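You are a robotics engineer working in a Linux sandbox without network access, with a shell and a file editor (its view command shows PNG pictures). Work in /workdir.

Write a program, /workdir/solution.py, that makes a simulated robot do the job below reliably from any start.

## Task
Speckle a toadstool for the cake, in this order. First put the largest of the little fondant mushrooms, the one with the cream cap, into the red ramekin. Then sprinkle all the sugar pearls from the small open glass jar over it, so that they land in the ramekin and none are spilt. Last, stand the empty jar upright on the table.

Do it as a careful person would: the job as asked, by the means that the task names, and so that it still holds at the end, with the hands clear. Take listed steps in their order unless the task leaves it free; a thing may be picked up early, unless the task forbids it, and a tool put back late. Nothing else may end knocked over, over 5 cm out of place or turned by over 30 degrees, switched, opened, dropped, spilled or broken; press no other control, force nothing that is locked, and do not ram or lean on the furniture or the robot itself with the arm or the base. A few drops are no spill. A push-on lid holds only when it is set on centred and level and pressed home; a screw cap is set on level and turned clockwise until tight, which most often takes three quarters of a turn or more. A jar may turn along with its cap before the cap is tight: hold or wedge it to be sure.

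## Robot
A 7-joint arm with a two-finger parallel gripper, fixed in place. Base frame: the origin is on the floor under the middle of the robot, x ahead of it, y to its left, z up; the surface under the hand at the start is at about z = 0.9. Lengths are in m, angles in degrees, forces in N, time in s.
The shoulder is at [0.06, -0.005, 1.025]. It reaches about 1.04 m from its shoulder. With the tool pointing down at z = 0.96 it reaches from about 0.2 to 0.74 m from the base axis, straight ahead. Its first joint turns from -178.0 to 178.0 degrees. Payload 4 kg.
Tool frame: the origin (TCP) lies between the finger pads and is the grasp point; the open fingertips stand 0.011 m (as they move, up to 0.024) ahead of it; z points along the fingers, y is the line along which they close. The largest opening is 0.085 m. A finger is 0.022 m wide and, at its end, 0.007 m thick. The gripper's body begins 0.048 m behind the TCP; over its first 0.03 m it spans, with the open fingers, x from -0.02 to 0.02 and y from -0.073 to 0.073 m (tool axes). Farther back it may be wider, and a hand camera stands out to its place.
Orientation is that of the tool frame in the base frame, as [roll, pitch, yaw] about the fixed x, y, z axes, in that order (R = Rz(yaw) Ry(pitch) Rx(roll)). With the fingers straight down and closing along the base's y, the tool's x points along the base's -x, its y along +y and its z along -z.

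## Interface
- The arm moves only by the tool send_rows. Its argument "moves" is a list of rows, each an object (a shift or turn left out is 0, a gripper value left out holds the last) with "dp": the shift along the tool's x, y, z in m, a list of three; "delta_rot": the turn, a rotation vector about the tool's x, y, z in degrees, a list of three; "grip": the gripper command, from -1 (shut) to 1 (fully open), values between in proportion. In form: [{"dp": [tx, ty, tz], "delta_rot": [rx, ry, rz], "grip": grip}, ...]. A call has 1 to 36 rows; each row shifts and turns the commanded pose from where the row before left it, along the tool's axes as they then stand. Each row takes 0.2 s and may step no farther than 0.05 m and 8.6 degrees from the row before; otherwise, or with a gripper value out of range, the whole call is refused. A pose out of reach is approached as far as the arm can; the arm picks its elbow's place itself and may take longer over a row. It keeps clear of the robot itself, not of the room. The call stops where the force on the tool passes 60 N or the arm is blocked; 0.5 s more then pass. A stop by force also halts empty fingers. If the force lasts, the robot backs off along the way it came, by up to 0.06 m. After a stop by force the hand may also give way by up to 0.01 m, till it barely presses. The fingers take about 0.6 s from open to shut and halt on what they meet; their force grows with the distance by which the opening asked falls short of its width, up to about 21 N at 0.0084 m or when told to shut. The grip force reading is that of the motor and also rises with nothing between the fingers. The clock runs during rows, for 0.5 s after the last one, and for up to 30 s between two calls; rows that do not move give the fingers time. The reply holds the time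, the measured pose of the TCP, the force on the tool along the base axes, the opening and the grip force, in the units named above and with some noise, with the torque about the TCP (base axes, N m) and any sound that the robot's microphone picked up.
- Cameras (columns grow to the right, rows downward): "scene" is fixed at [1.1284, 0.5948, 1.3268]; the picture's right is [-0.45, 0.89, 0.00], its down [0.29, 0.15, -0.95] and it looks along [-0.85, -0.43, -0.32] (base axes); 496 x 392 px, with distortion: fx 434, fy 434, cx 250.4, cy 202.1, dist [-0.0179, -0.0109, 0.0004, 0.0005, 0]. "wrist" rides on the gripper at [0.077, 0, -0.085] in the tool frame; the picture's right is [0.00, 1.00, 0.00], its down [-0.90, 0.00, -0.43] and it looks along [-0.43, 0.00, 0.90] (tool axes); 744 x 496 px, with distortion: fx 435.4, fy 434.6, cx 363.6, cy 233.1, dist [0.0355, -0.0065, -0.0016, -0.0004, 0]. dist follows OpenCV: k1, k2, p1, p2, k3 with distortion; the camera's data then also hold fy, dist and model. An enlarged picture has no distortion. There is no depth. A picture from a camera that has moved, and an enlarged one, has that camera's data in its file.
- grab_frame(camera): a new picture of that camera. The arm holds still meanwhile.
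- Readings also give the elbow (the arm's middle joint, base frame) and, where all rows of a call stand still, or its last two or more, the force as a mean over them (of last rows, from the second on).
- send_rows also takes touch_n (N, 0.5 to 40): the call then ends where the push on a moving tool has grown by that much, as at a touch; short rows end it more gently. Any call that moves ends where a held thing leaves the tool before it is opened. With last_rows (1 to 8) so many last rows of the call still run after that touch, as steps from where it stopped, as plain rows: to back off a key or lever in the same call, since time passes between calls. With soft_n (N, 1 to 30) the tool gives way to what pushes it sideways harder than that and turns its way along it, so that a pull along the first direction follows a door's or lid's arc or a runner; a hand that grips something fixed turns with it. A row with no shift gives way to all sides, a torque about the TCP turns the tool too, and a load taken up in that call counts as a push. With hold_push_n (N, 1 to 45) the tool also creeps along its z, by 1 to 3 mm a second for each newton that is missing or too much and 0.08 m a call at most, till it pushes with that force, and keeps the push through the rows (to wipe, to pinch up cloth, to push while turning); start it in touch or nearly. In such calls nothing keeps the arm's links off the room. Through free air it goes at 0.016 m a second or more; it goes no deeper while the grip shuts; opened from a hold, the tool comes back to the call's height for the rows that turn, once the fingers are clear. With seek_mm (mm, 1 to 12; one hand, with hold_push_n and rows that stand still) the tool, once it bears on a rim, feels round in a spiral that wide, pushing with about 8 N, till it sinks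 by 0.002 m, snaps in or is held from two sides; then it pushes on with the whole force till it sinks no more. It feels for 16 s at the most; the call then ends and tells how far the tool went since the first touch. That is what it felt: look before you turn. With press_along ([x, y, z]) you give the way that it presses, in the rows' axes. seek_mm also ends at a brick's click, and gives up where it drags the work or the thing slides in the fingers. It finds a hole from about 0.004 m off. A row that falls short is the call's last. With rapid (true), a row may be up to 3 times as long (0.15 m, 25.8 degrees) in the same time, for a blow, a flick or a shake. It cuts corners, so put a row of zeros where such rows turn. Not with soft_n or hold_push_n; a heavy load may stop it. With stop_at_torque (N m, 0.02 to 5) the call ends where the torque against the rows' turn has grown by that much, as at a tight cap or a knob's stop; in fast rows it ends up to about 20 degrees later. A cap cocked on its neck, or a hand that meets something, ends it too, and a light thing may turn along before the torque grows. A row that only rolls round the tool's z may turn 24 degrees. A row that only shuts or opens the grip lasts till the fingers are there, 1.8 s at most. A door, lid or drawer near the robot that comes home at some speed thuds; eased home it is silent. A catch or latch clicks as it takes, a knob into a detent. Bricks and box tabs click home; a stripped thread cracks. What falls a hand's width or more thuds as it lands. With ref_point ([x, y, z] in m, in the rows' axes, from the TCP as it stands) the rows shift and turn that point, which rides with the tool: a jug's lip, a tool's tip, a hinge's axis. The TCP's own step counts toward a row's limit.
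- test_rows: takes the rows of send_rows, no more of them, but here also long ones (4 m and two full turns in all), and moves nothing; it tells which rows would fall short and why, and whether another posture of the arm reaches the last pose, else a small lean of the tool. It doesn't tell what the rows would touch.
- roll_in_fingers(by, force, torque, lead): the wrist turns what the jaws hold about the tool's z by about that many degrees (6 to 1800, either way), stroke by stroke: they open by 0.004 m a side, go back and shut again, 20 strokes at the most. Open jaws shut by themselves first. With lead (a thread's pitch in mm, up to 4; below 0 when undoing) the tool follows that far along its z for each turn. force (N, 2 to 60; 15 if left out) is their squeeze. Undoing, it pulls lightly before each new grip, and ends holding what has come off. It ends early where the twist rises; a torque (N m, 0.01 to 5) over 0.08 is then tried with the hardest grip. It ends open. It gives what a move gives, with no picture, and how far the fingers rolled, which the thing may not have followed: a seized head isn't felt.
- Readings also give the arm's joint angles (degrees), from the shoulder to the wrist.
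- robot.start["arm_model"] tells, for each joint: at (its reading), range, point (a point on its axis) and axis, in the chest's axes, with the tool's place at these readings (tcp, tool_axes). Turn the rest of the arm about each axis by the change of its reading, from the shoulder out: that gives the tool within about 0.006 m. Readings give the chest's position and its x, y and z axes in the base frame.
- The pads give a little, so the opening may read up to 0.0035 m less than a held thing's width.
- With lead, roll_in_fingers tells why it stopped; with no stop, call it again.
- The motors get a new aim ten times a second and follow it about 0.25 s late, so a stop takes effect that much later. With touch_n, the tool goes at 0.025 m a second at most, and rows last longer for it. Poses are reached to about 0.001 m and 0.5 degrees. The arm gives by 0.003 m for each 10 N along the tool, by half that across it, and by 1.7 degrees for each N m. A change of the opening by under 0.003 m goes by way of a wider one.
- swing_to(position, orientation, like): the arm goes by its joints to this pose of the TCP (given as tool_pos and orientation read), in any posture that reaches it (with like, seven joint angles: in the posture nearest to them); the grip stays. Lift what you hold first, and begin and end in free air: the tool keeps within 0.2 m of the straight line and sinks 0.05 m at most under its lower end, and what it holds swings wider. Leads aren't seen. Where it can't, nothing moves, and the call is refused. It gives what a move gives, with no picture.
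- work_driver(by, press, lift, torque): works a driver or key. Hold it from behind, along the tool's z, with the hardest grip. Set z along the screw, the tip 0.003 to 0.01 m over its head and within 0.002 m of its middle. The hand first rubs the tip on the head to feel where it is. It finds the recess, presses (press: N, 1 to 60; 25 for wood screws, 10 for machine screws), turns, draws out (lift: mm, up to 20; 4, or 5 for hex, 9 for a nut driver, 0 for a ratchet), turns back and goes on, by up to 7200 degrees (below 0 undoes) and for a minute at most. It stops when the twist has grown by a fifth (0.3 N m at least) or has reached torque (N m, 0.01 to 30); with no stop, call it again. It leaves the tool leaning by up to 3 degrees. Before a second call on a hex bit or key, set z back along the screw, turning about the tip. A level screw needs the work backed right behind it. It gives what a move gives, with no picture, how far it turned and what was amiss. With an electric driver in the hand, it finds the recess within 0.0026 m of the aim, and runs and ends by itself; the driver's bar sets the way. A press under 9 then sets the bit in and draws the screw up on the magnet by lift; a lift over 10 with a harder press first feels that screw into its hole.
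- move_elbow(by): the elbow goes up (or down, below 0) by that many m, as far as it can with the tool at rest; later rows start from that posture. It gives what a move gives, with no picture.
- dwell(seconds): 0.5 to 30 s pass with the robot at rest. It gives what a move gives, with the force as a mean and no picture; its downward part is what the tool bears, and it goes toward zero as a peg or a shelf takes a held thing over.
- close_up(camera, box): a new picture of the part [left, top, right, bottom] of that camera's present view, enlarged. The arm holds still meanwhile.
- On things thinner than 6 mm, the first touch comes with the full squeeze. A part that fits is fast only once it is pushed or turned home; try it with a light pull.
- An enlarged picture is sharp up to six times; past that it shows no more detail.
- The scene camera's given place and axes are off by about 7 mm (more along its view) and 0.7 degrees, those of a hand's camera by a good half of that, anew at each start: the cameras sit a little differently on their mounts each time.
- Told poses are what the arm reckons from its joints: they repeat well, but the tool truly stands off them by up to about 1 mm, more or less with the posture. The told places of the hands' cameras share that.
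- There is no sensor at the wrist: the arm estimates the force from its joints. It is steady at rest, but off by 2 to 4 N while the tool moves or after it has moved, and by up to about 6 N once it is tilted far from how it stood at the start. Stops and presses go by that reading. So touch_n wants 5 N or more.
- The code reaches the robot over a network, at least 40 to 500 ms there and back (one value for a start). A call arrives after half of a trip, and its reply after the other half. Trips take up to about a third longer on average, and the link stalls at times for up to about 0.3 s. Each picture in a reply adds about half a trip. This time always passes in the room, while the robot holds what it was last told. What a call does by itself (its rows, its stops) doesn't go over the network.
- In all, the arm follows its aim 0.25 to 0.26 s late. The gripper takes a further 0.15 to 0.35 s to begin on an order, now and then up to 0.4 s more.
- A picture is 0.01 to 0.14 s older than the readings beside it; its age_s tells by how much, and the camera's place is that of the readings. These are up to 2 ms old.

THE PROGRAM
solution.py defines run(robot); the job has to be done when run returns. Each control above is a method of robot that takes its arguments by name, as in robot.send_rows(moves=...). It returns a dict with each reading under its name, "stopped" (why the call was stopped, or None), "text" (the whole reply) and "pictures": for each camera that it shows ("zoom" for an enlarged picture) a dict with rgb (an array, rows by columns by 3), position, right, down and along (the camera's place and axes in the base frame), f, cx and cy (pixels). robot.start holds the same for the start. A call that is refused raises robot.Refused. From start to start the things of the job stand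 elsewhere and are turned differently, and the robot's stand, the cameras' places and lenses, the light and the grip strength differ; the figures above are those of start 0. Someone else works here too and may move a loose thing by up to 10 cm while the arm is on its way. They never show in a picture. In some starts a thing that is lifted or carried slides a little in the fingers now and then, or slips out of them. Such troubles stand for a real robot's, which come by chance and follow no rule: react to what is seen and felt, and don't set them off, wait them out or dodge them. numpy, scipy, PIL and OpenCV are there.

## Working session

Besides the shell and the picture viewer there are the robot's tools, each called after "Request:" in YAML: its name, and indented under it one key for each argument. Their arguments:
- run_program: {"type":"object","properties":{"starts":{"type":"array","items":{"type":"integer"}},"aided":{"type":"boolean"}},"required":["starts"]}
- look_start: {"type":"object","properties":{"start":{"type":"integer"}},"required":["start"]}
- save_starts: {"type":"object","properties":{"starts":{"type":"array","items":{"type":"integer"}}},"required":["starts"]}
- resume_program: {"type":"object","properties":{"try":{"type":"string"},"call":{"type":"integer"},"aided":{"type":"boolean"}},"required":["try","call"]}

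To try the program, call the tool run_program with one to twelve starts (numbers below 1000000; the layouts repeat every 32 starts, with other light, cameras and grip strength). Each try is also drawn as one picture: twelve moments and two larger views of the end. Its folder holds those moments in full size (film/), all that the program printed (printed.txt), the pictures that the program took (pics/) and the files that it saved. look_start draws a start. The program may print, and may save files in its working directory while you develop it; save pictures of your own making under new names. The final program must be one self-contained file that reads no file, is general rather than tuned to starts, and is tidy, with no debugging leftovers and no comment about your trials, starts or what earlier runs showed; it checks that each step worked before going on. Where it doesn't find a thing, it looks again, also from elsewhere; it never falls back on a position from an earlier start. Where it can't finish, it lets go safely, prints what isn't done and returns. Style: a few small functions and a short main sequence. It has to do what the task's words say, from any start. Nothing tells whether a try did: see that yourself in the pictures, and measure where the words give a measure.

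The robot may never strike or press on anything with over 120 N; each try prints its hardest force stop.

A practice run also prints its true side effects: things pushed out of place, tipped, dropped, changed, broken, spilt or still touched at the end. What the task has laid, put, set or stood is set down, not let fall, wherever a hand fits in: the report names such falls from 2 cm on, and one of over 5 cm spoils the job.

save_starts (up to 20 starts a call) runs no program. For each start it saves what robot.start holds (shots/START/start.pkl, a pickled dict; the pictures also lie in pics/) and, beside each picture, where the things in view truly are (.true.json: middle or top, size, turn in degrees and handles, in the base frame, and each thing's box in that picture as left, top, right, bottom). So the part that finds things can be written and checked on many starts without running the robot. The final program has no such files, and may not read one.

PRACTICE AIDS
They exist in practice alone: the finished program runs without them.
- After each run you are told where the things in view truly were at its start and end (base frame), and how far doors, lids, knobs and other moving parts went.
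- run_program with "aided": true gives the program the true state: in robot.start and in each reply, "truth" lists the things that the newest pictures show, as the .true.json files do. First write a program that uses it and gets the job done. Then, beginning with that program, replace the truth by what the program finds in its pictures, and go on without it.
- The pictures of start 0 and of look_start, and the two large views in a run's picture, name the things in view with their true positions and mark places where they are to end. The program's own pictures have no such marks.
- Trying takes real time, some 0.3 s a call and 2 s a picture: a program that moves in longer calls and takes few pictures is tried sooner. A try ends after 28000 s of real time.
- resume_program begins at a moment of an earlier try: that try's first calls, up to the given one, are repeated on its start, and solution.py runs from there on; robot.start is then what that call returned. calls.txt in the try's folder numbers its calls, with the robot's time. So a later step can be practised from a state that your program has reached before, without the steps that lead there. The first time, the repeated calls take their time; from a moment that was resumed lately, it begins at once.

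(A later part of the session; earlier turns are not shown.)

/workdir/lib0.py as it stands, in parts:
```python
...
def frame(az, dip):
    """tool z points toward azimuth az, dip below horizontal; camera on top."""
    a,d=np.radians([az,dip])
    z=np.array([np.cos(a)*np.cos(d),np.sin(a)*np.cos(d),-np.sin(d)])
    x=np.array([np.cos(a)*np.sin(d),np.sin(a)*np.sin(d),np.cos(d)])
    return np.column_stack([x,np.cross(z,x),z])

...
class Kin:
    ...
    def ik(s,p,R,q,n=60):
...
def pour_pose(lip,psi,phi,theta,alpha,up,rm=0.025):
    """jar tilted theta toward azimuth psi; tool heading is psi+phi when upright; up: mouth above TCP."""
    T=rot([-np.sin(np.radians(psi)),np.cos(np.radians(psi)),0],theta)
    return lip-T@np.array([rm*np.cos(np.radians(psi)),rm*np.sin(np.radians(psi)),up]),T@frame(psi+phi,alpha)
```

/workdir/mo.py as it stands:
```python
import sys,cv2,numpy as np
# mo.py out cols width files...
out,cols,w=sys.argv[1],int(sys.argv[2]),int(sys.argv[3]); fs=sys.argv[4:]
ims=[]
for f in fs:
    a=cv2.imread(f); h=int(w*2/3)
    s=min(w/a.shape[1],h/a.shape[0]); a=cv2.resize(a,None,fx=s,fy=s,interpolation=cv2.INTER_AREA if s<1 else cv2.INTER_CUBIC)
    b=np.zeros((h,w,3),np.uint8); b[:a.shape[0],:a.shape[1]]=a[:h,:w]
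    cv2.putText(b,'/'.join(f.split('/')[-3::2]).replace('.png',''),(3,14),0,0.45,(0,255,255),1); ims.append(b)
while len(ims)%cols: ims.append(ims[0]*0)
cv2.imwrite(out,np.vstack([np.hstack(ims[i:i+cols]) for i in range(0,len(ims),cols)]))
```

```bash
cd /workdir; grep -E "^(go|grip |opening|ft_)" runs/006_start0/printed.txt|cut -c1-170|head -24;  python3 mo.py v/a.png 4 460 $(ls runs/006_start0/pics/*.png | tail -n +3 | head -n 16)
```

```text
ft_force: [-1.9, -2.8, -1.5]
opening: 0.0852
go [ 0.334 -0.01   0.989] err [-0.1  0.6  0.2] 0.32 None [-61.8, 52.7, -46.5, 96.9, -14.4, 93.4, 132.9] [-1.5, -1.8, -0.3]
go [0.298 0.066 0.958] err [ 0.7  0.4 -0.5] 0.24 None [-59.5, 52.3, -47.8, 112.0, -16.8, 77.0, 134.9] [-0.2, -3.2, 0.1]
grip -1 0.0588 21.0
go [0.298 0.066 0.978] err [-0.5  0.2 -0.1] 0.41 None [-60.1, 49.7, -49.1, 111.4, -18.0, 79.7, 133.5] [-1.3, -1.9, -5.4]
ft_force: [-1.3, -1.9, -5.4]
opening: 0.0588
go [0.298 0.066 0.998] err [ 0.6 -0.3 -0.1] 0.32 None [-61.4, 47.3, -50.6, 110.9, -19.6, 81.8, 132.7] [-2.3, -1.7, -4.4]
ft_force: [-2.3, -1.7, -4.4]
opening: 0.0583
go [0.298 0.066 1.038] err [-0.3  0.1  0.2] 0.35 None [-62.4, 42.7, -52.3, 108.9, -22.7, 87.5, 131.1] [-0.4, -1.4, -4.5]
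ft_force: [-0.4, -1.4, -4.5]
opening: 0.0576
go [0.597 0.439 1.023] err [ 0.6 -0.3 -3.2] 0.38 None [-7.6, 57.3, -46.9, 75.8, -43.4, 45.1, 105.6] [-1.3, -2.4, -3.8]
go [0.605 0.43  1.005] err [-0.2 -0.3  0.5] 0.34 None [10.3, 38.4, -26.9, 79.9, -22.4, 33.5, 95.9] [-1.2, -1.1, -3.4]
go [0.603 0.432 0.994] err [-0.1  0.4  0.1] 0.36 None [41.7, 32.2, 3.0, 84.5, 3.3, 25.8, 75.9] [-0.4, -1.9, -3.6]
go [0.601 0.434 0.99 ] err [ 0.4 -0.1 -0.4] 0.26 None [53.6, 33.3, 14.6, 85.9, 12.5, 24.6, 68.0] [0.8, -3.2, -3.1]
go [0.598 0.437 0.985] err [ 0.6 -0.2  0.5] 0.46 None [65.4, 36.3, 26.3, 86.3, 20.7, 25.0, 60.2] [1.1, -0.4, -3.9]
go [0.595 0.441 0.985] err [-0.8  0.6  0.4] 0.22 None [77.5, 41.3, 39.5, 87.4, 25.4, 24.6, 54.7] [1.6, -3.8, -4.1]
go [0.591 0.445 0.985] err [ 0.5 -0.8  0.7] 0.23 None [85.2, 47.5, 48.1, 87.2, 30.4, 26.1, 49.5] [1.3, -1.9, -6.0]
go [0.587 0.449 0.985] err [ 0.1 -0.2 -1. ] 0.22 None [90.6, 54.0, 54.0, 86.6, 34.1, 28.2, 45.9] [0.6, -2.7, -5.7]
go [0.583 0.454 0.984] err [-0.7  0.4 -0.2] 0.14 None [94.7, 61.2, 58.9, 85.8, 37.5, 30.6, 42.9] [2.4, -3.0, -5.8]
go [0.579 0.458 0.984] err [0.  0.5 0.2] 0.42 None [97.5, 68.7, 62.8, 84.4, 40.5, 33.7, 40.2] [3.0, -2.3, -6.9]
```

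View /workdir/v/a.png

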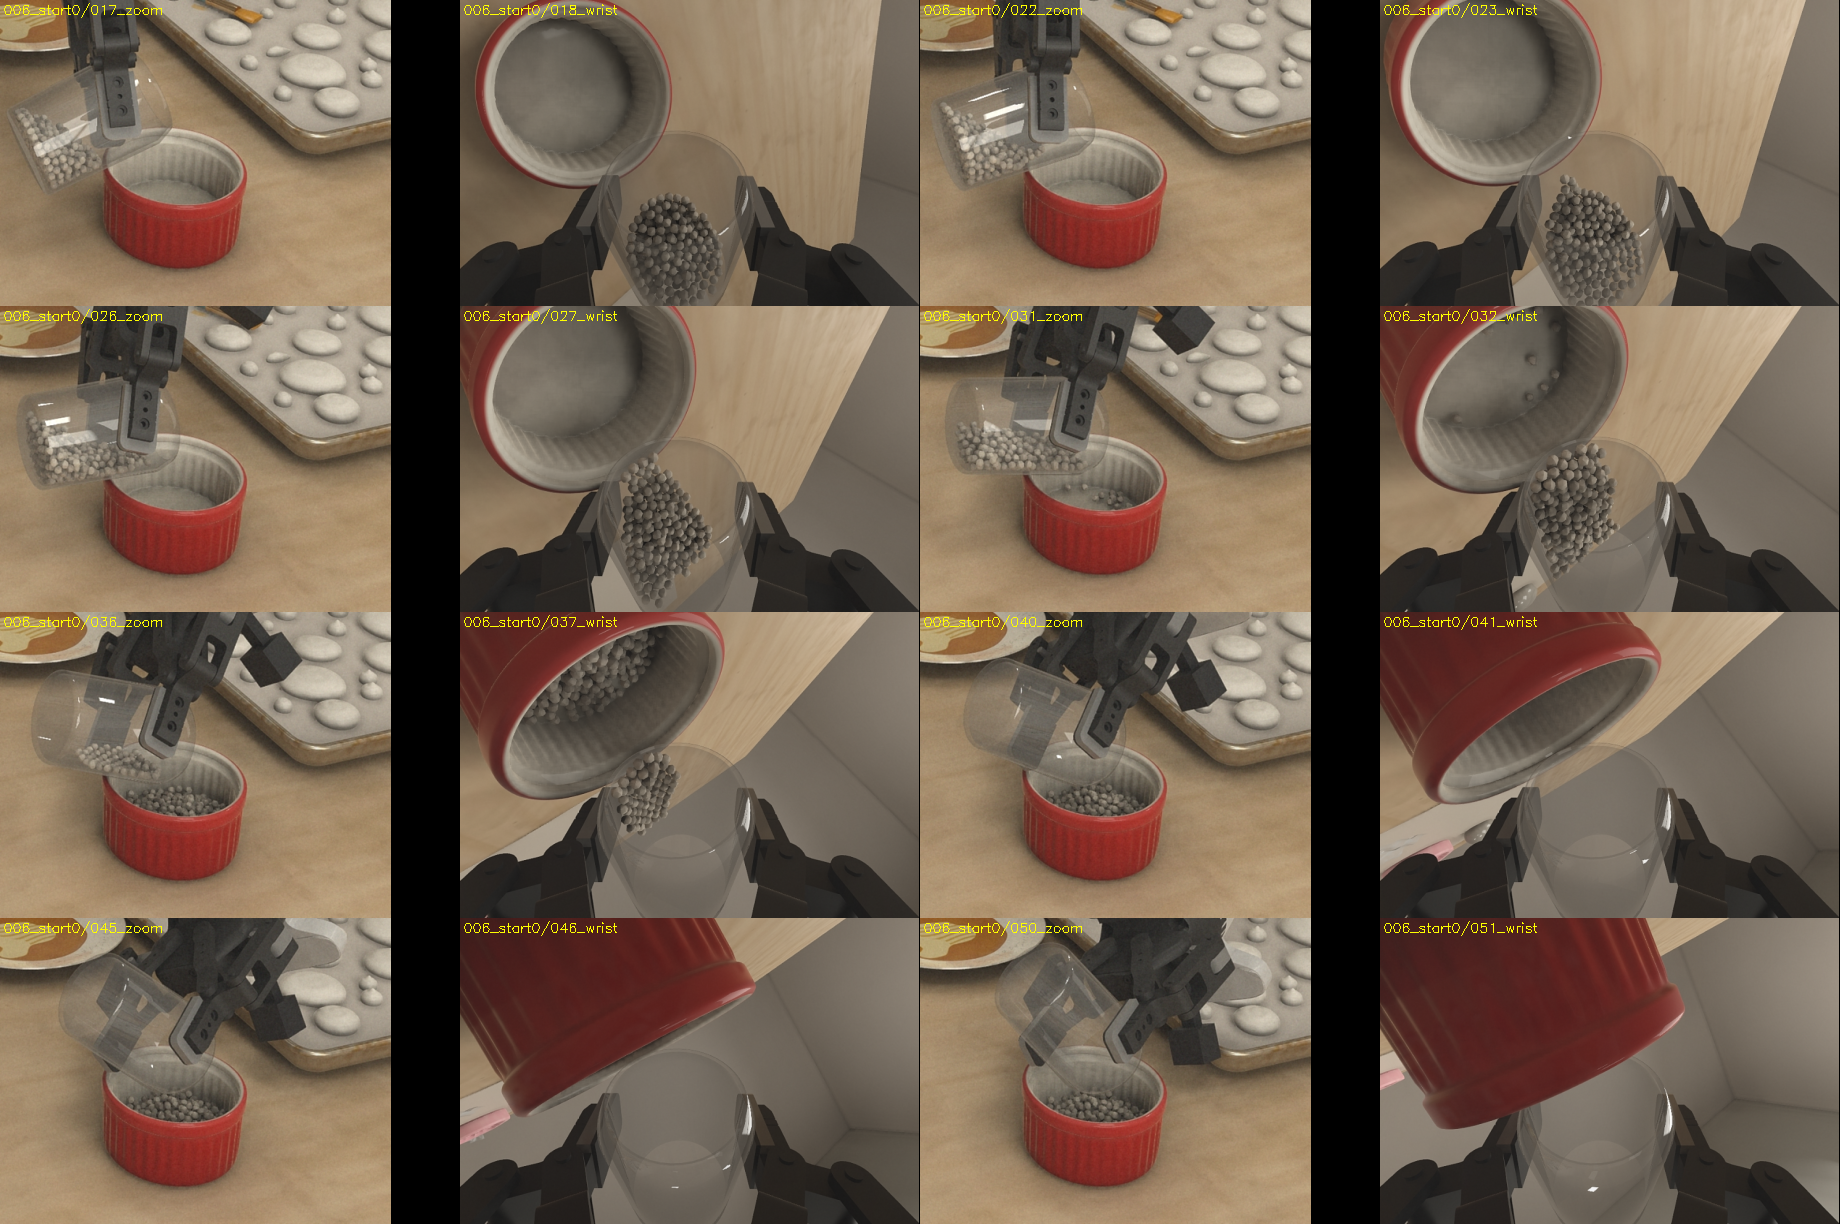

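```bash
cd /workdir; cat > k2.py <<'E'
from lib0 import *
import itertools
s=pickle.load(open('shots/0/start.pkl','rb')); K=Kin(s)
al=28; up=0.029
HAND=np.array([p for box in ([(0.066,0.098),(-.015,.015),(-.078,-.11)],[(0.04,0.08),(-.045,.045),(-.145,-.172)],[(-.056,-.03),(-.02,.02),(-.078,-.115)],[(-.02,.02),(-.068,.068),(-.048,-.085)],[(-.033,.033),(-.033,.033),(-.12,-.34)]) for p in itertools.product(*box)])
for D in (0.45,0.55,0.65,0.75,0.83):
  print('D',D)
  res=[]
  for psi in range(45,181,15):
    for phi in (0,-15,-30,-45,-60):
      lip=np.array([0.06+D,0,0.9]); q=np.radians([-20,40,-20,80,-30,50,100]); ok=True; Q=[];cl=[]
      for th in (75,90,100,110,120,128):
        p,R=pour_pose(lip+[0,0,np.interp(th,[70,90,110,130],[0.08,0.062,0.055,0.06])],psi,phi,th,al,up)
        q,e,m,el=K.ik(p,R,q,40 if th==75 else 16); Q.append(np.degrees(q)); cl.append((HAND@R.T+p)[:,2].min()-0.9)
        if e>2e-3: ok=False;break
      if ok:
        Q=np.array(Q); m=min(Q[:,3].min()-10,(117-np.abs(Q[:,5])).min(),Q[:,5].min(),(175-np.abs(Q[:,[4,6]])).min())
        res.append((m,psi,phi,np.round(cl[-2:],3),Q[0].round(),Q[-1].round()))
  for r in sorted(res,key=lambda r:-(min(r[0],30)+1000*min(r[3][1],0.05)))[:7]: print('  ',round(r[0]),*r[1:])
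E
python3 k2.py
```

```text
D 0.45
   38 105 0 [0.052 0.039] [ 2. 21. -3. 92. 15. 65. 94.] [ 42.  37.  11. 102.  56.  79.  42.]
   46 120 0 [0.052 0.039] [ -2.  21.  -8.  93.  16.  62. 107.] [ 42.  31.   7. 115.  69.  71.  36.]
   46 135 0 [0.052 0.039] [ -8.  20. -15.  94.  18.  59. 121.] [ 37.  25.   0. 128.  86.  65.  29.]
   35 150 0 [0.052 0.039] [-18.  21. -28.  95.  21.  57. 133.] [ 23.  21. -12. 140. 107.  63.  22.]
   28 90 0 [0.052 0.039] [ 5. 22.  1. 90. 14. 69. 81.] [40. 44. 15. 88. 45. 89. 46.]
   36 90 -15 [0.048 0.036] [  7.  14.   2. 104.  18.  51.  69.] [ 42.  38.  11. 101.  56.  81.  28.]
   45 105 -15 [0.048 0.036] [  0.  13.  -3. 105.  15.  47.  88.] [ 43.  32.   7. 115.  69.  72.  22.]
D 0.55
   38 105 0 [0.052 0.039] [ 3. 34. -0. 70. 14. 73. 98.] [37. 46. 14. 83. 56. 79. 54.]
   47 120 0 [0.052 0.039] [  0.  33.  -5.  72.  15.  70. 111.] [38. 39. 13. 99. 68. 66. 48.]
   45 135 0 [0.052 0.039] [ -4.  33. -12.  74.  18.  67. 123.] [ 38.  32.  13. 113.  86.  55.  39.]
   32 150 0 [0.052 0.039] [-11.  33. -23.  75.  22.  65. 135.] [ 29.  27.   7. 125. 111.  49.  28.]
   37 90 -15 [0.048 0.036] [ 7. 27.  4. 85. 15. 57. 74.] [37. 47. 14. 83. 56. 80. 40.]
   49 105 -15 [0.048 0.036] [ 2. 26.  0. 87. 13. 52. 91.] [39. 40. 14. 99. 68. 67. 34.]
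   37 120 -15 [0.048 0.036] [ -5.  26.  -7.  87.  11.  50. 108.] [ 42.  34.  18. 113.  85.  54.  25.]
D 0.65
   32 120 0 [0.052 0.039] [  2.  49.  -2.  42.  13.  83. 116.] [33. 48. 15. 79. 64. 65. 61.]
   34 135 0 [0.052 0.039] [ -1.  48.  -9.  44.  17.  79. 129.] [34. 41. 17. 95. 80. 49. 52.]
   28 150 0 [0.052 0.039] [ -5.  48. -19.  46.  22.  77. 140.] [ 31.  35.  18. 108. 107.  37.  36.]
   28 105 0 [0.052 0.039] [  4.  51.   2.  38.  11.  88. 103.] [32. 57. 17. 59. 52. 81. 68.]
   34 90 -15 [0.048 0.036] [ 6. 40.  5. 61. 12. 66. 78.] [32. 58. 16. 58. 53. 83. 54.]
   51 105 -15 [0.048 0.036] [ 2. 39.  1. 63. 11. 62. 94.] [34. 49. 16. 79. 64. 66. 47.]
   38 120 -15 [0.048 0.036] [ -3.  39.  -5.  64.   9.  59. 110.] [37. 42. 22. 95. 79. 48. 38.]
D 0.75
   41 90 -30 [0.043 0.031] [ 7. 46.  8. 54. 13. 55. 70.] [28. 63. 17. 51. 61. 71. 48.]
   39 105 -30 [0.043 0.031] [ 2. 45.  3. 56.  8. 49. 90.] [32. 54. 23. 73. 72. 50. 37.]
   36 75 -45 [0.037 0.026] [20. 45. 20. 67. 26. 43. 33.] [29. 68. 16. 46. 66. 78. 35.]
   29 90 -45 [0.037 0.026] [15. 41. 18. 74. 19. 29. 54.] [32. 58. 20. 71. 78. 58. 20.]
   14 120 -15 [0.048 0.036] [ -1.  58.  -1.  24.   6.  79. 114.] [31. 52. 22. 73. 68. 46. 55.]
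   13 105 -15 [0.048 0.036] [ 2. 59.  4. 23.  7. 82. 99.] [28. 61. 18. 52. 56. 68. 63.]
   11 135 -15 [0.048 0.036] [ -3.  60.  -8.  21.   7.  80. 130.] [42. 52. 47. 89. 81. 15. 38.]
D 0.83
   37 90 -45 [0.037 0.026] [10. 52. 14. 51. 15. 40. 59.] [26. 68. 20. 47. 69. 59. 36.]
   29 75 -60 [0.03  0.017] [25. 56. 34. 58. 27. 35. 19.] [26. 75. 19. 39. 75. 69. 25.]
   19 105 -45 [0.037 0.026] [ 3. 50.  6. 54.  5. 33. 84.] [36. 64. 45. 70. 73. 27. 19.]
   9 105 -30 [0.043 0.031] [ 1. 63.  6. 19.  3. 68. 93.] [26. 64. 23. 50. 60. 52. 54.]
   6 120 -30 [0.043 0.031] [ -3.  65.   0.  16.  -1.  69. 111.] [35. 60. 45. 70. 62. 20. 44.]
   15 90 -60 [0.03  0.017] [23. 52. 36. 69. 10. 15. 45.] [35. 68. 38. 66. 82. 42.  3.]
   -15 120 -45 [0.037 0.026] [ -7.  52.  -6.  51.  -4.  34. 110.] [ 41.  67.  63.  83. -13. -15.  99.]
```

```bash
cd /workdir; cat > aided.py <<'E'
import numpy as np, cv2, pickle
from scipy.spatial.transform import Rotation as Rot
TABLE=0.9; SH=np.array([0.06,0,0]); UP=np.array([0,0,1.]); CAM=np.array([0.077,0,-0.085])
LOG=[]
def unit(a): return np.array([np.cos(np.radians(a)),np.sin(np.radians(a)),0])
def bearing(p): return np.degrees(np.arctan2(p[1],p[0]-SH[0]))
def reach(p): return np.hypot(p[1],p[0]-SH[0])
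def wrap(a): return (a+180)%360-180
def hand(az,dip):
    return Rot.from_euler('ZY',[az,90+dip],degrees=True).as_matrix()@np.diag([-1,-1,1.])
def rows_between(poses,step,turn):
    rows=[]
    for (p0,R0),(p1,R1) in zip(poses,poses[1:]):
        w=Rot.from_matrix(R0.T@R1).as_rotvec(degrees=True)
        n=int(max(1,np.ceil(np.linalg.norm(p1-p0)/step),np.ceil(np.linalg.norm(w)/turn)))
        for i in range(n):
            R=R0@Rot.from_rotvec(w*i/n,degrees=True).as_matrix()
            rows.append(dict(dp=(R.T@(p1-p0)/n).tolist(),delta_rot=(w/n).tolist()))
    return rows
class Arm:
    def __init__(s,robot): s.robot=robot; s.now=robot.start; s.T={}; s.note(robot.start)
    def note(s,r):
        for t in r['truth']:
            if t['name']=='fondant mushroom' and t['size'][0]<0.033: continue
            if t['name'] in('fondant mushroom','ramekin','open jar of sugar pearls'):
                o=s.T.get(t['name'])
                if o and (np.linalg.norm(np.subtract(o['centre'],t['centre']))>0.0015): print('   TRUTH',t['name'],t['centre'],t['yaw'],t['tilt'])
                s.T[t['name']]=t
    @property
    def pose(s): return np.array(s.now['tool_pos']),Rot.from_euler('xyz',s.now['orientation'],degrees=True).as_matrix()
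    def say(s,w):
        r=s.now; print(w,r['t'],r['tool_pos'],np.round(r['joint angles']).astype(int).tolist(),'el',r['elbow'][2],'op',r['opening'],r['grip_force'],r['ft_force'],r['stopped'] or '',[l for l in r['text'].splitlines() if 'sound' in l or 'reach' in l or 'heard' in l] or '')
    def move(s,*poses,step=0.04,turn=8,**kw):
        rows=rows_between([s.pose,*poses],step,turn)
        for i in range(0,len(rows),36):
            s.now=s.robot.send_rows(moves=rows[i:i+36],**kw); s.say('move')
            if s.now['stopped']: return False
        return True
    def swing(s,p,R,like):
        s.now=s.robot.swing_to(position=p.tolist(),orientation=Rot.from_matrix(R).as_euler('xyz',degrees=True).tolist(),like=[float(x) for x in like]); s.say('swing')
    def grip(s,w):
        s.now=s.robot.send_rows(moves=[dict(grip=float(np.clip(2*w/0.085-1,-1,1)))]); s.say('grip')
    def look(s,tag):
        r=s.robot.grab_frame(camera='wrist'); s.note(r)
        v=dict(r['pictures']['wrist']); LOG.append(dict(tag=tag,view=v,pose=s.pose,opening=s.now['opening'],truth=dict(s.T))); print('look',tag)
        return v
    def at(s,n): return np.array(s.T[n]['centre'])
M,K,J='fondant mushroom','ramekin','open jar of sugar pearls'
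def cam_pose(eye,az,dip):
    R=hand(az,dip-25.5); return eye-R@CAM,R
def survey(a):
    for i,(az,rad,dip) in enumerate([(40,0.36,95),(0,0.36,95),(-40,0.36,95),(-35,0.52,70),(0,0.52,70),(35,0.52,70)]):
        p,R=cam_pose(SH+rad*unit(az)+UP*(TABLE+0.38),az,dip)
        if i==0: a.swing(p,R,[az,0,0,90,0,60,0])
        else: a.move((p,R),step=0.045)
        a.look('survey')
def mushroom(a):
    for n in range(3):
        c=a.at(M); cap=a.T[M]['yaw']+180
        h=cap if abs(wrap(cap-bearing(c)))<=90 else cap+180
        R=hand(h,90); g=np.r_[c[:2],TABLE+0.026]-0.0105*unit(cap)
        a.move((g+0.07*UP,R)); a.look('mushroom')
        if np.linalg.norm(a.at(M)-c)<0.003: break
    a.grip(0.026); a.look('mushroom2')
    a.move((g+0.015*UP,R),step=0.02); a.move((g,R),step=0.005)
    a.grip(0.007); a.look('mgrip')
    a.move((g+0.1*UP,R),step=0.015); a.look('mheld')
    if a.at(M)[2]<TABLE+0.05: return False
    for n in range(3):
        k=a.at(K); Rk=hand(bearing(k),np.interp(reach(k),[0.6,0.8],[90,65]))
        off=R.T@(np.r_[c[:2],TABLE+0.0]-g)
        t=np.r_[k[:2],TABLE+0.011]-Rk@off
        ok=a.move((t-0.085*Rk[:,2],Rk),step=0.03); a.look('over')
        if not ok: return False
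        if np.linalg.norm(a.at(K)-k)<0.003: break
    a.move((t,Rk),step=0.01); a.look('mlow')
    a.grip(0.02); a.move((t-0.085*Rk[:,2],Rk),step=0.02); a.look('mplaced'); a.grip(0.085)
    return True
AL=28; H=0.056
def pour_pose(k,psi,phi,th):
    T=Rot.from_rotvec(th*unit(psi+90),degrees=True).as_matrix()
    lip=np.r_[k[:2],TABLE+np.interp(th,[60,90,110,120,130],[0.095,0.066,0.06,0.062,0.07])]-0.012*unit(psi)
    return lip-T@(0.025*unit(psi)+(0.085-H)*UP),T@hand(psi+phi,AL)
def jar(a):
    j=a.at(J); p,R=a.pose; a.move((np.r_[p[:2],TABLE+0.25],R))
    s=1 if bearing(j)<30 or reach(j)<0.6 else -1
    for n in range(3):
        j=a.at(J)
        h=bearing(j)+s*np.interp(reach(j),[0.2,0.5,0.8],[105,80,45]); R=hand(h,AL); g=np.r_[j[:2],TABLE+H]
        hi=g-0.14*R[:,2]+0.08*UP
        if n==0: a.swing(hi,R,[bearing(hi-0.3*R[:,2])-15*s,45,-25*s,100,-30*s,80,140*s])
        else: a.move((hi,R))
        a.look('jar1')
        if np.linalg.norm(a.at(J)-j)>0.003: continue
        a.move((g-0.08*R[:,2],R)); a.look('jar2')
        if np.linalg.norm(a.at(J)-j)<0.003: break
    a.move((g,R),step=0.015); a.grip(0); a.look('jgrip')
    if not a.move((g+0.06*UP,R),step=0.01): a.look('jlost'); return False
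    a.look('jheld')
    k=a.at(K); psi=bearing(k)+s*108; phi=-s*np.interp(reach(k),[0.5,0.65,0.75,0.83],[0,15,30,45])
    Rc=hand(bearing(k)+s*np.interp(reach(k),[0.2,0.5,0.8],[105,80,45]),AL); pc=np.r_[k[:2],TABLE+H+0.06]-0.08*unit(psi)
    if not a.move((pc,Rc),step=0.025,turn=4): a.look('jlost'); return False
    a.look('jcarry')
    a.move(pour_pose(k,psi,phi,65),step=0.015,turn=4); a.look('jpre')
    k=a.at(K)
    a.move(*[pour_pose(k,psi,phi,t) for t in (75,90)],step=0.01,turn=3)
    a.move(*[pour_pose(k,psi,phi,t) for t in (100,110,120,126)],step=0.01,turn=1)
    a.robot.dwell(seconds=1.5); a.look('jpoured')
    a.move(*[pour_pose(k,psi,phi,t) for t in (110,90,65)],(pc,Rc),step=0.02,turn=6); a.look('jback')
    a.move((g+0.06*UP,R),step=0.03,turn=5); a.look('jempty')
    a.move((g+0.012*UP,R),step=0.012); a.move((g-0.004*UP,R),step=0.003,touch_n=6); a.look('jdown')
    a.grip(0.085); p,R=a.pose; a.move((p-0.08*R[:,2],R),step=0.02); a.look('jstood')
    k=a.at(K); p,R=a.pose; a.move((np.r_[p[:2],TABLE+0.25],R))
    a.swing(*cam_pose(np.r_[k[:2],TABLE+0.3]-0.08*unit(bearing(k)),bearing(k),75),[bearing(k),20,0,80,0,50,0]); a.look('end')
    return True
def run(robot):
    a=Arm(robot)
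    try:
        survey(a)
        for i in range(3):
            if mushroom(a): break
            a.grip(0.085); a.look('mlost')
        for i in range(3):
            if jar(a): break
            a.grip(0.085); p,R=a.pose; a.move((p-0.05*R[:,2]+0.05*UP,R)); a.look('jlost2')
    finally:
        for l in LOG: l['view']['rgb']=cv2.imencode('.png',l['view']['rgb'])[1]
        pickle.dump(LOG,open('log.pkl','wb'))
E
cp aided.py solution.py; python3 -c "
from aided import *
import lib0
print(np.abs(hand(30,20)-lib0.frame(30,20)).max())"
```

```text
2.220446049250313e-16
```

Request:
run_program:
  starts: [0,3]
  aided: true

```text
start 0: the program ran to its end; ended at 104 s after 62 calls; force stops 0; side effects: none; picture: runs/007_start0/film.png
truly, at the start (base frame, m): fondant mushroom middle [0.506, 0.098, 0.913], turned -150.0 degrees; ramekin middle [0.572, 0.466, 0.923], turned 166.0 degrees; open jar of sugar pearls middle [0.298, 0.066, 0.942], turned 45.0 degrees; work table top [0.509, 0.467, 0.9], turned 135.0 degrees; phone side button middle [0.466, -0.067, 0.905], slid to -0.0 (shut 0.0, open 0.001); phone middle [0.511, -0.083, 0.905], turned 128.0 degrees; fine paintbrush middle [0.49, 0.049, 0.904], turned -170.0 degrees; icing lump middle [0.589, -0.099, 0.906], turned 74.0 degrees; fondant mushroom middle [0.592, 0.025, 0.91], turned -21.0 degrees; fondant mushroom middle [0.545, 0.085, 0.907], turned 155.0 degrees; icing spatula middle [0.603, -0.146, 0.907], turned 74.0 degrees; blue plunger middle [0.607, 0.078, 0.931], slid to -0.0 (shut 0.0, open 0.005); ganache lump middle [0.347, 0.196, 0.921], turned -173.0 degrees; chocolatey teaspoon middle [0.395, 0.185, 0.924], turned 119.0 degrees; fondant mushroom middle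 [0.56, 0.118, 0.908], turned -39.0 degrees; flower plunger mould middle [0.607, 0.078, 0.913], turned 135.0 degrees
truly, at the end (base frame, m): fondant mushroom middle [0.572, 0.463, 0.921], turned -133.0 degrees; ramekin middle [0.572, 0.466, 0.923], turned 166.0 degrees; open jar of sugar pearls middle [0.299, 0.064, 0.942], turned 40.0 degrees; work table top [0.509, 0.467, 0.9], turned 135.0 degrees; unpainted meringue drop middle [0.383, 0.504, 0.909], turned 144.0 degrees; unpainted meringue drop middle [0.344, 0.469, 0.909], turned 144.0 degrees; unpainted meringue mushroom cap middle [0.38, 0.544, 0.91], turned 133.0 degrees; unpainted meringue mushroom cap middle [0.338, 0.52, 0.911], turned 139.0 degrees; meringue stem middle [0.312, 0.487, 0.908], turned 137.0 degrees; unpainted meringue mushroom cap middle [0.297, 0.44, 0.91], turned 137.0 degrees; paint plate middle [0.341, 0.265, 0.91], turned 135.0 degrees; chocolatey teaspoon middle [0.395, 0.185, 0.924], turned 119.0 degrees; unpainted meringue drop middle [0.331, 0.564, 0.91], turned 145.0 degrees; cling film scrap middle [0.638, 0.202, 0.903], its own corners [[0.68, 0.218, 0.906], [0.603, 0.232, 0.901], [0.598, 0.185, 0.907], [0.671, 0.172, 0.907]], 92% lying open; unpainted meringue drop middle [0.308, 0.559, 0.91], turned 143.0 degrees; white chocolate button middle [0.581, 0.167, 0.904], turned 135.0 degrees
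truly, parts that move: phone side button slides from 0 (shut) to 1 (open) mm: -0 at the start, -0 to -0 on the way, -0 at the end; blue plunger slides from 0 (shut) to 5 (open) mm: -0 at the start, -0 to -0 on the way, -0 at the end
]  
grip 55.4 [0.2985, 0.0662, 0.9565] [-62, 49, -55, 113, -12, 74, 128] el 1.3029 op 0.0583 20.2 [0.2, -1.0, 1.4]  
look jgrip
move 57.3 [0.2982, 0.0657, 1.0155] [-65, 43, -60, 110, -16, 82, 125] el 1.338 op 0.0583 21.1 [-2.3, -1.6, -5.1]  
   TRUTH open jar of sugar pearls [0.298, 0.066, 1.001] 44.0 0
look jheld
move 62.0 [0.6425, 0.4256, 1.0158] [-2, 63, -46, 51, -23, 64, 89] el 1.218 op 0.0583 20.7 [-1.3, -2.3, -2.3]  
   TRUTH open jar of sugar pearls [0.642, 0.426, 1.002] 27.0 1
look jcarry
move 66.5 [0.6137, 0.4419, 1.0003] [28, 46, -24, 51, 17, 66, 94] el 1.316 op 0.0576 19.2 [-0.7, -2.6, -2.6]  
   TRUTH open jar of sugar pearls [0.625, 0.436, 0.993] 57.0 65
look jpre
move 69.2 [0.6079, 0.4456, 0.9915] [45, 41, -8, 68, 38, 52, 76] el 1.345 op 0.0576 19.7 [-1.1, -2.8, -3.5]  
move 76.9 [0.59, 0.4553, 1.0029] [72, 47, 16, 80, 70, 54, 44] el 1.3101 op 0.0576 19.1 [2.7, -3.0, -5.3]  
move 77.7 [0.5903, 0.4553, 1.0038] [72, 47, 16, 80, 71, 54, 43] el 1.3079 op 0.0576 19.6 [1.8, -1.8, -5.8]  
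   TRUTH fondant mushroom [0.572, 0.463, 0.921] -133.0 8
   TRUTH open jar of sugar pearls [0.602, 0.45, 1.011] 65.0 126
look jpoured
move 85.3 [0.6419, 0.427, 1.0158] [-1, 63, -45, 51, -24, 64, 90] el 1.219 op 0.0576 19.4 [-1.6, -2.9, -2.6]  
   TRUTH open jar of sugar pearls [0.642, 0.428, 1.001] 24.0 1
look jback
move 89.4 [0.2964, 0.0662, 1.0157] [-64, 42, -58, 110, -17, 82, 127] el 1.343 op 0.0576 19.9 [0.3, -0.5, -3.2]  
   TRUTH open jar of sugar pearls [0.297, 0.066, 0.999] 40.0 2
look jempty
move 90.9 [0.2977, 0.067, 0.9682] [-62, 47, -55, 113, -13, 75, 128] el 1.3149 op 0.0576 19.9 [-1.8, -1.0, -2.3]  
move 92.4 [0.2982, 0.0668, 0.9602] [-61, 48, -54, 113, -13, 74, 129] el 1.309 op 0.0576 20.0 [-1.4, -2.2, -0.4] stopped in row 5: the force on the tool changed by as much as was asked; the commanded pose now lies on the row's line, as far along as the tool got 
   TRUTH open jar of sugar pearls [0.298, 0.066, 0.943] 40.0 2
look jdown
grip 93.9 [0.2987, 0.0658, 0.9603] [-61, 48, -54, 112, -12, 75, 129] el 1.309 op 0.0852 0.0 [-0.6, -1.0, -1.6]  
move 95.3 [0.3302, 0.0025, 0.9975] [-64, 48, -54, 100, -11, 89, 128] el 1.3092 op 0.0852 0.0 [-2.2, -0.3, -1.1]  
   TRUTH open jar of sugar pearls [0.299, 0.064, 0.942] 40.0 0
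look jstood
move 96.8 [0.3297, 0.003, 1.1509] [-67, 36, -60, 86, -22, 109, 118] el 1.3691 op 0.0852 0.0 [-0.9, -1.2, -3.5]  
swing 104.0 [0.51, 0.4096, 1.085] [28, 17, -19, 94, 14, 30, -11] el 1.4278 op 0.0852 0.0 [0.6, -3.5, -3.5]  
look end

start 3: the program ran to its end; ended at 130 s after 62 calls; force stops 0; side effects: none; picture: runs/007_start3/film.png
truly, at the start (base frame, m): fondant mushroom middle [0.506, 0.027, 0.913], turned -150.0 degrees; ramekin middle [0.697, 0.389, 0.923], turned -40.0 degrees; open jar of sugar pearls middle [0.269, 0.033, 0.942], turned -151.0 degrees; work table top [0.509, 0.396, 0.9], turned 135.0 degrees; wide paintbrush middle [0.214, 0.283, 0.909], turned 63.0 degrees; unpainted meringue drop middle [0.241, 0.305, 0.909], turned 146.0 degrees; unpainted meringue drop middle [0.224, 0.263, 0.91], turned 131.0 degrees; unpainted meringue drop middle [0.19, 0.304, 0.912], turned 143.0 degrees; unpainted meringue drop middle [0.222, 0.348, 0.909], turned 147.0 degrees; meringue stem middle [0.206, 0.356, 0.906], turned 139.0 degrees; unpainted meringue mushroom cap middle [0.297, 0.37, 0.91], turned 137.0 degrees; pink painted meringue drop middle [0.146, 0.304, 0.912], turned 131.0 degrees; unpainted meringue drop middle [0.153, 0.333, 0.91], turned 137.0 degrees; meringue stem middle [0.138, 0.276, 0.909], turned 141.0 degrees; unpainted meringue drop middle [0.243, 0.394, 0.908], turned 129.0 degrees; unpainted meringue drop middle [0.209, 0.404, 0.912], turned 123.0 degrees
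truly, at the end (base frame, m): fondant mushroom middle [0.694, 0.385, 0.921], turned -144.0 degrees; ramekin middle [0.696, 0.389, 0.923], turned -41.0 degrees; open jar of sugar pearls middle [0.27, 0.033, 0.942], turned -151.0 degrees; work table top [0.509, 0.396, 0.9], turned 135.0 degrees; cling film scrap middle [0.638, 0.132, 0.903], its own corners [[0.68, 0.147, 0.906], [0.603, 0.161, 0.901], [0.598, 0.114, 0.907], [0.671, 0.101, 0.907]], 92% lying open; white chocolate button middle [0.581, 0.096, 0.904], turned 135.0 degrees; unpainted meringue drop middle [0.383, 0.433, 0.909], turned 144.0 degrees; unpainted meringue mushroom cap middle [0.38, 0.473, 0.91], turned 133.0 degrees; white chocolate button middle [0.588, 0.066, 0.904], turned 135.0 degrees; unpainted meringue drop middle [0.344, 0.399, 0.909], turned 144.0 degrees; white chocolate button middle [0.571, 0.068, 0.904], turned 135.0 degrees; white chocolate button middle [0.556, 0.071, 0.904], turned 135.0 degrees; white chocolate button middle [0.602, 0.055, 0.904], turned 135.0 degrees; fondant mushroom middle [0.56, 0.047, 0.908], turned -39.0 degrees; unpainted meringue mushroom cap middle [0.338, 0.449, 0.911], turned 139.0 degrees; white chocolate button middle [0.599, 0.034, 0.904], turned 135.0 degrees
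truly, parts that move: blue plunger slides from 0 (shut) to 5 (open) mm: -0 at the start, -0 to -0 on the way, -0 at the end; phone side button slides from 0 (shut) to 1 (open) mm: -0 at the start, -0 to -0 on the way, -0 at the end
 el 1.326 op 0.0853 0.1 [-0.9, -2.7, 0.8]  
grip 68.8 [0.2694, 0.0325, 0.956] [-68, 45, -49, 116, -13, 76, 136] el 1.3269 op 0.0589 38.8 [-0.5, -2.6, 0.3]  
look jgrip
move 71.7 [0.2688, 0.0334, 1.0165] [-71, 38, -53, 113, -17, 85, 133] el 1.3618 op 0.0589 38.7 [-0.1, -2.7, -2.6]  
   TRUTH open jar of sugar pearls [0.269, 0.034, 1.003] -151.0 0
look jheld
move 78.0 [0.7574, 0.3383, 1.0168] [-6, 64, -39, 44, -28, 61, 86] el 1.212 op 0.0589 38.5 [-1.1, -1.3, -1.9]  
   TRUTH open jar of sugar pearls [0.758, 0.339, 1.004] 179.0 0
look jcarry
move 83.2 [0.7323, 0.3565, 1.0014] [20, 49, -16, 46, 10, 60, 95] el 1.3011 op 0.0589 38.7 [0.4, -1.5, -2.9]  
   TRUTH open jar of sugar pearls [0.742, 0.35, 0.995] -141.0 65
look jpre
move 86.7 [0.7276, 0.3624, 0.9899] [39, 44, 4, 65, 29, 40, 78] el 1.3291 op 0.0589 38.7 [-0.4, -1.3, -2.7]  
move 94.8 [0.7136, 0.3737, 1.0009] [67, 52, 35, 76, 58, 36, 46] el 1.279 op 0.0589 38.9 [-1.8, -1.3, -2.1]  
move 96.5 [0.7114, 0.3752, 1.0038] [70, 54, 38, 77, 60, 37, 43] el 1.2681 op 0.0589 39.3 [-0.7, -1.0, -2.8]  
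   TRUTH fondant mushroom [0.694, 0.385, 0.921] -144.0 8
   TRUTH open jar of sugar pearls [0.721, 0.369, 1.011] -117.0 126
look jpoured
move 105.2 [0.758, 0.337, 1.0167] [-6, 64, -39, 43, -28, 62, 86] el 1.2099 op 0.0589 38.2 [-0.5, -1.0, -2.3]  
   TRUTH open jar of sugar pearls [0.759, 0.338, 1.004] 179.0 0
look jback
move 110.7 [0.2673, 0.035, 1.0157] [-71, 37, -53, 114, -17, 85, 134] el 1.362 op 0.0589 38.4 [1.0, -0.5, -1.9]  
   TRUTH open jar of sugar pearls [0.268, 0.036, 1.002] -151.0 1
look jempty
move 113.0 [0.2695, 0.0336, 0.9673] [-68, 43, -50, 116, -14, 77, 135] el 1.3348 op 0.0589 37.6 [0.3, -0.9, -1.6]  
move 115.2 [0.2697, 0.0325, 0.9561] [-68, 45, -49, 116, -13, 76, 136] el 1.3271 op 0.0589 39.1 [0.3, -2.6, 0.7] stopped in row 6: the force on the tool changed by as much as was asked; the commanded pose now lies on the row's line, as far along as the tool got 
   TRUTH open jar of sugar pearls [0.27, 0.033, 0.943] -151.0 0
look jdown
grip 117.3 [0.2697, 0.0326, 0.9561] [-68, 45, -49, 116, -13, 76, 136] el 1.3271 op 0.0853 0.2 [0.3, -2.7, 0.6]  
move 119.0 [0.2967, -0.0327, 0.9937] [-70, 44, -49, 103, -11, 91, 134] el 1.3281 op 0.0853 0.0 [0.1, -1.3, 0.2]  
look jstood
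move 121.2 [0.2969, -0.0325, 1.1501] [-74, 31, -55, 90, -22, 112, 126] el 1.3871 op 0.0853 0.0 [-0.6, -1.6, -1.6]  
swing 129.1 [0.6248, 0.3457, 1.0854] [22, 23, -14, 84, 12, 33, -9] el 1.4119 op 0.0853 0.0 [-0.4, -1.6, -1.2]  
look end
```

```bash
cd /workdir; head -38 runs/007_start0/printed.txt|cut -c1-150; grep -A22 "look mushroom2" runs/007_start3/printed.txt | cut -c1-150; cat > lg.py <<'E'
import pickle,cv2,numpy as np,sys,glob
def load(run):
    L=pickle.load(open(f'runs/{run}/log.pkl','rb'))
    for l in L: l['view']['rgb']=cv2.imdecode(l['view']['rgb'],1)
    return L
def mont(ims,labels,cols,w,out='v/a.png'):
    o=[]
    for a,t in zip(ims,labels):
        if a.ndim==2: a=np.dstack([a]*3)
        h=int(w*ims[0].shape[0]/ims[0].shape[1]); a=cv2.resize(np.ascontiguousarray(a[...,::-1]),(w,h),interpolation=cv2.INTER_AREA); cv2.putText(a,str(t),(3,14),0,0.45,(0,255,255),1); o.append(a)
    while len(o)%cols: o.append(o[0]*0)
    cv2.imwrite(out,np.vstack([np.hstack(o[i:i+cols]) for i in range(0,len(o),cols)]))
if __name__=='__main__':
    L=load(sys.argv[1]); tags=sys.argv[2:]
    L=[l for l in L if not tags or l['tag'] in tags]
    mont([l['view']['rgb'] for l in L],[l['tag'] for l in L],5,372)
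E
python3 lg.py 007_start3
```

```text
swing 9.0 [0.3033, 0.2042, 1.1736] [42, -14, 1, 99, 0, 75, 0] el 1.4331 op 0.0852 0.0 [-1.2, -0.8, -1.6]  
look survey
move 10.9 [0.3778, -0.0005, 1.1732] [24, -16, 17, 99, 7, 75, -8] el 1.4301 op 0.0852 0.0 [-1.5, -1.0, -3.0]  
look survey
move 12.8 [0.3033, -0.2042, 1.1751] [8, -19, 30, 99, 16, 78, -19] el 1.4239 op 0.0852 0.0 [-0.8, 0.7, -1.0]  
look survey
move 14.5 [0.4915, -0.3008, 1.1665] [11, -2, 45, 103, 4, 33, -3] el 1.4449 op 0.0852 0.0 [-0.7, -2.2, -2.3]  
look survey
move 16.8 [0.5861, 0.0005, 1.1651] [25, -1, 25, 103, 2, 32, -1] el 1.4458 op 0.0852 0.1 [0.4, -3.6, -2.5]  
look survey
move 19.3 [0.4903, 0.3018, 1.1666] [40, -1, 5, 102, 0, 33, 1] el 1.446 op 0.0852 0.1 [1.7, -3.4, -1.9]  
look survey
move 21.4 [0.4978, 0.0924, 0.9955] [27, 22, 22, 90, -9, 70, 27] el 1.4139 op 0.0852 0.1 [-0.6, 0.6, -1.6]  
look mushroom
grip 23.1 [0.4977, 0.0929, 0.9955] [27, 22, 22, 90, -9, 70, 27] el 1.4139 op 0.0264 0.0 [-0.7, -1.4, -1.6]  
look mushroom2
move 24.4 [0.4972, 0.0926, 0.941] [27, 25, 21, 96, -10, 61, 28] el 1.4049 op 0.0264 0.0 [-0.9, -1.5, -1.1]  
move 25.8 [0.4968, 0.0926, 0.9261] [26, 26, 21, 98, -10, 58, 28] el 1.402 op 0.0264 0.0 [0.4, -0.8, -0.7]  
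grip 27.1 [0.4967, 0.0926, 0.9263] [26, 26, 21, 98, -10, 58, 28] el 1.403 op 0.0091 3.8 [-0.9, -2.7, -1.3]  
look mgrip
move 29.3 [0.4974, 0.093, 1.0261] [28, 21, 23, 86, -8, 75, 26] el 1.4168 op 0.0091 3.4 [-1.5, -2.5, -3.4]  
   TRUTH fondant mushroom [0.506, 0.098, 1.013] -147.0 8
look mheld
move 32.4 [0.5475, 0.445, 1.0172] [49, 43, 16, 51, -11, 76, 6] el 1.3329 op 0.0091 4.1 [-1.4, -3.0, -2.0]  
   TRUTH fondant mushroom [0.557, 0.453, 1.006] -135.0 9
look over
move 34.9 [0.5606, 0.4554, 0.9343] [48, 47, 14, 57, -12, 65, 7] el 1.3092 op 0.0091 4.4 [-1.1, -2.5, 0.2]  
   TRUTH fondant mushroom [0.57, 0.464, 0.923] -135.0 10
look mlow
grip 36.2 [0.5607, 0.4551, 0.9342] [48, 47, 14, 57, -12, 65, 7] el 1.31 op 0.0199 0.1 [-1.5, -2.0, -0.3]  
move 37.7 [0.5486, 0.445, 1.0184] [49, 43, 16, 50, -12, 77, 6] el 1.3318 op 0.0199 0.1 [-0.1, -0.9, -3.5]  
   TRUTH fondant mushroom [0.57, 0.464, 0.921] -135.0 8
look mplaced
grip 39.2 [0.5487, 0.4446, 1.018] [49, 43, 16, 50, -12, 77, 6] el 1.3318 op 0.0852 0.1 [1.4, -1.4, -2.5]  
move 43.1 [0.5478, 0.4441, 1.1488] [42, 54, -38, 3, 37, 112, -1] el 1.274 op 0.0852 0.2 [1.5, -1.4, -1.9]  
swing 50.0 [0.3535, -0.0446, 1.1016] [-65, 44, -57, 82, -15, 108, 121] el 1.3319 op 0.0852 0.1 [-1.4, -0.6, -1.6]  
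look jar1
move 51.7 [0.3282, 0.0027, 0.9938] [-64, 49, -54, 100, -10, 89, 127] el 1.305 op 0.0852 0.0 [-0.6, -1.5, -1.4]  
look mushroom2
move 32.0 [0.4962, 0.0212, 0.9407] [20, 24, 25, 98, -11, 60, 38] el 1.407 op 0.0264 0.0 [0.8, -1.6, 0.1]  
move 33.5 [0.4976, 0.0217, 0.9263] [21, 26, 26, 99, -13, 58, 40] el 1.403 op 0.0264 0.0 [0.3, -1.8, 0.9]  
grip 35.0 [0.4976, 0.0217, 0.9263] [21, 26, 26, 99, -13, 58, 40] el 1.403 op 0.0093 6.2 [0.1, -1.6, 0.7]  
look mgrip
move 37.9 [0.4973, 0.0214, 1.0256] [22, 20, 27, 88, -9, 74, 36] el 1.4199 op 0.0093 5.5 [0.7, -1.2, -0.7]  
   TRUTH fondant mushroom [0.506, 0.026, 1.012] -147.0 8
look mheld
move 42.2 [0.6605, 0.3654, 1.0135] [40, 44, 23, 50, -19, 69, 9] el 1.323 op 0.0093 5.4 [0.5, 0.2, -0.5]  
   TRUTH fondant mushroom [0.673, 0.372, 1.005] -146.0 16
look over
move 45.5 [0.6815, 0.3787, 0.9338] [39, 51, 21, 53, -20, 61, 10] el 1.2889 op 0.0093 5.9 [0.1, 0.0, 1.3]  
   TRUTH fondant mushroom [0.694, 0.386, 0.925] -145.0 15
look mlow
grip 47.6 [0.6812, 0.379, 0.9342] [39, 51, 21, 53, -20, 61, 10] el 1.2902 op 0.0197 0.7 [0.2, 0.4, 1.5]  
move 49.4 [0.6583, 0.3654, 1.0121] [40, 44, 22, 51, -17, 69, 8] el 1.325 op 0.0197 0.0 [0.0, 0.0, -2.0]  
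   TRUTH fondant mushroom [0.693, 0.387, 0.921] -147.0 8
look mplaced
grip 52.0 [0.6583, 0.3655, 1.0122] [40, 44, 22, 51, -17, 69, 8] el 1.3251 op 0.0853 0.0 [1.6, 0.1, -1.2]  
move 54.1 [0.659, 0.3654, 1.1488] [32, 54, 20, 2, -19, 105, 0] el 1.2702 op 0.0853 0.0 [0.3, -0.9, -2.0]  
swing 61.6 [0.3173, -0.0812, 1.1015] [-71, 40, -50, 85, -16, 111, 129] el 1.3519 op 0.0853 0.1 [0.9, -2.4, -0.5]  
look jar1
move 63.8 [0.2962, -0.0311, 0.9936] [-70, 45, -48, 103, -11, 91, 134] el 1.3281 op 0.0853 0.1 [1.0, -1.8, 0.2]  
```

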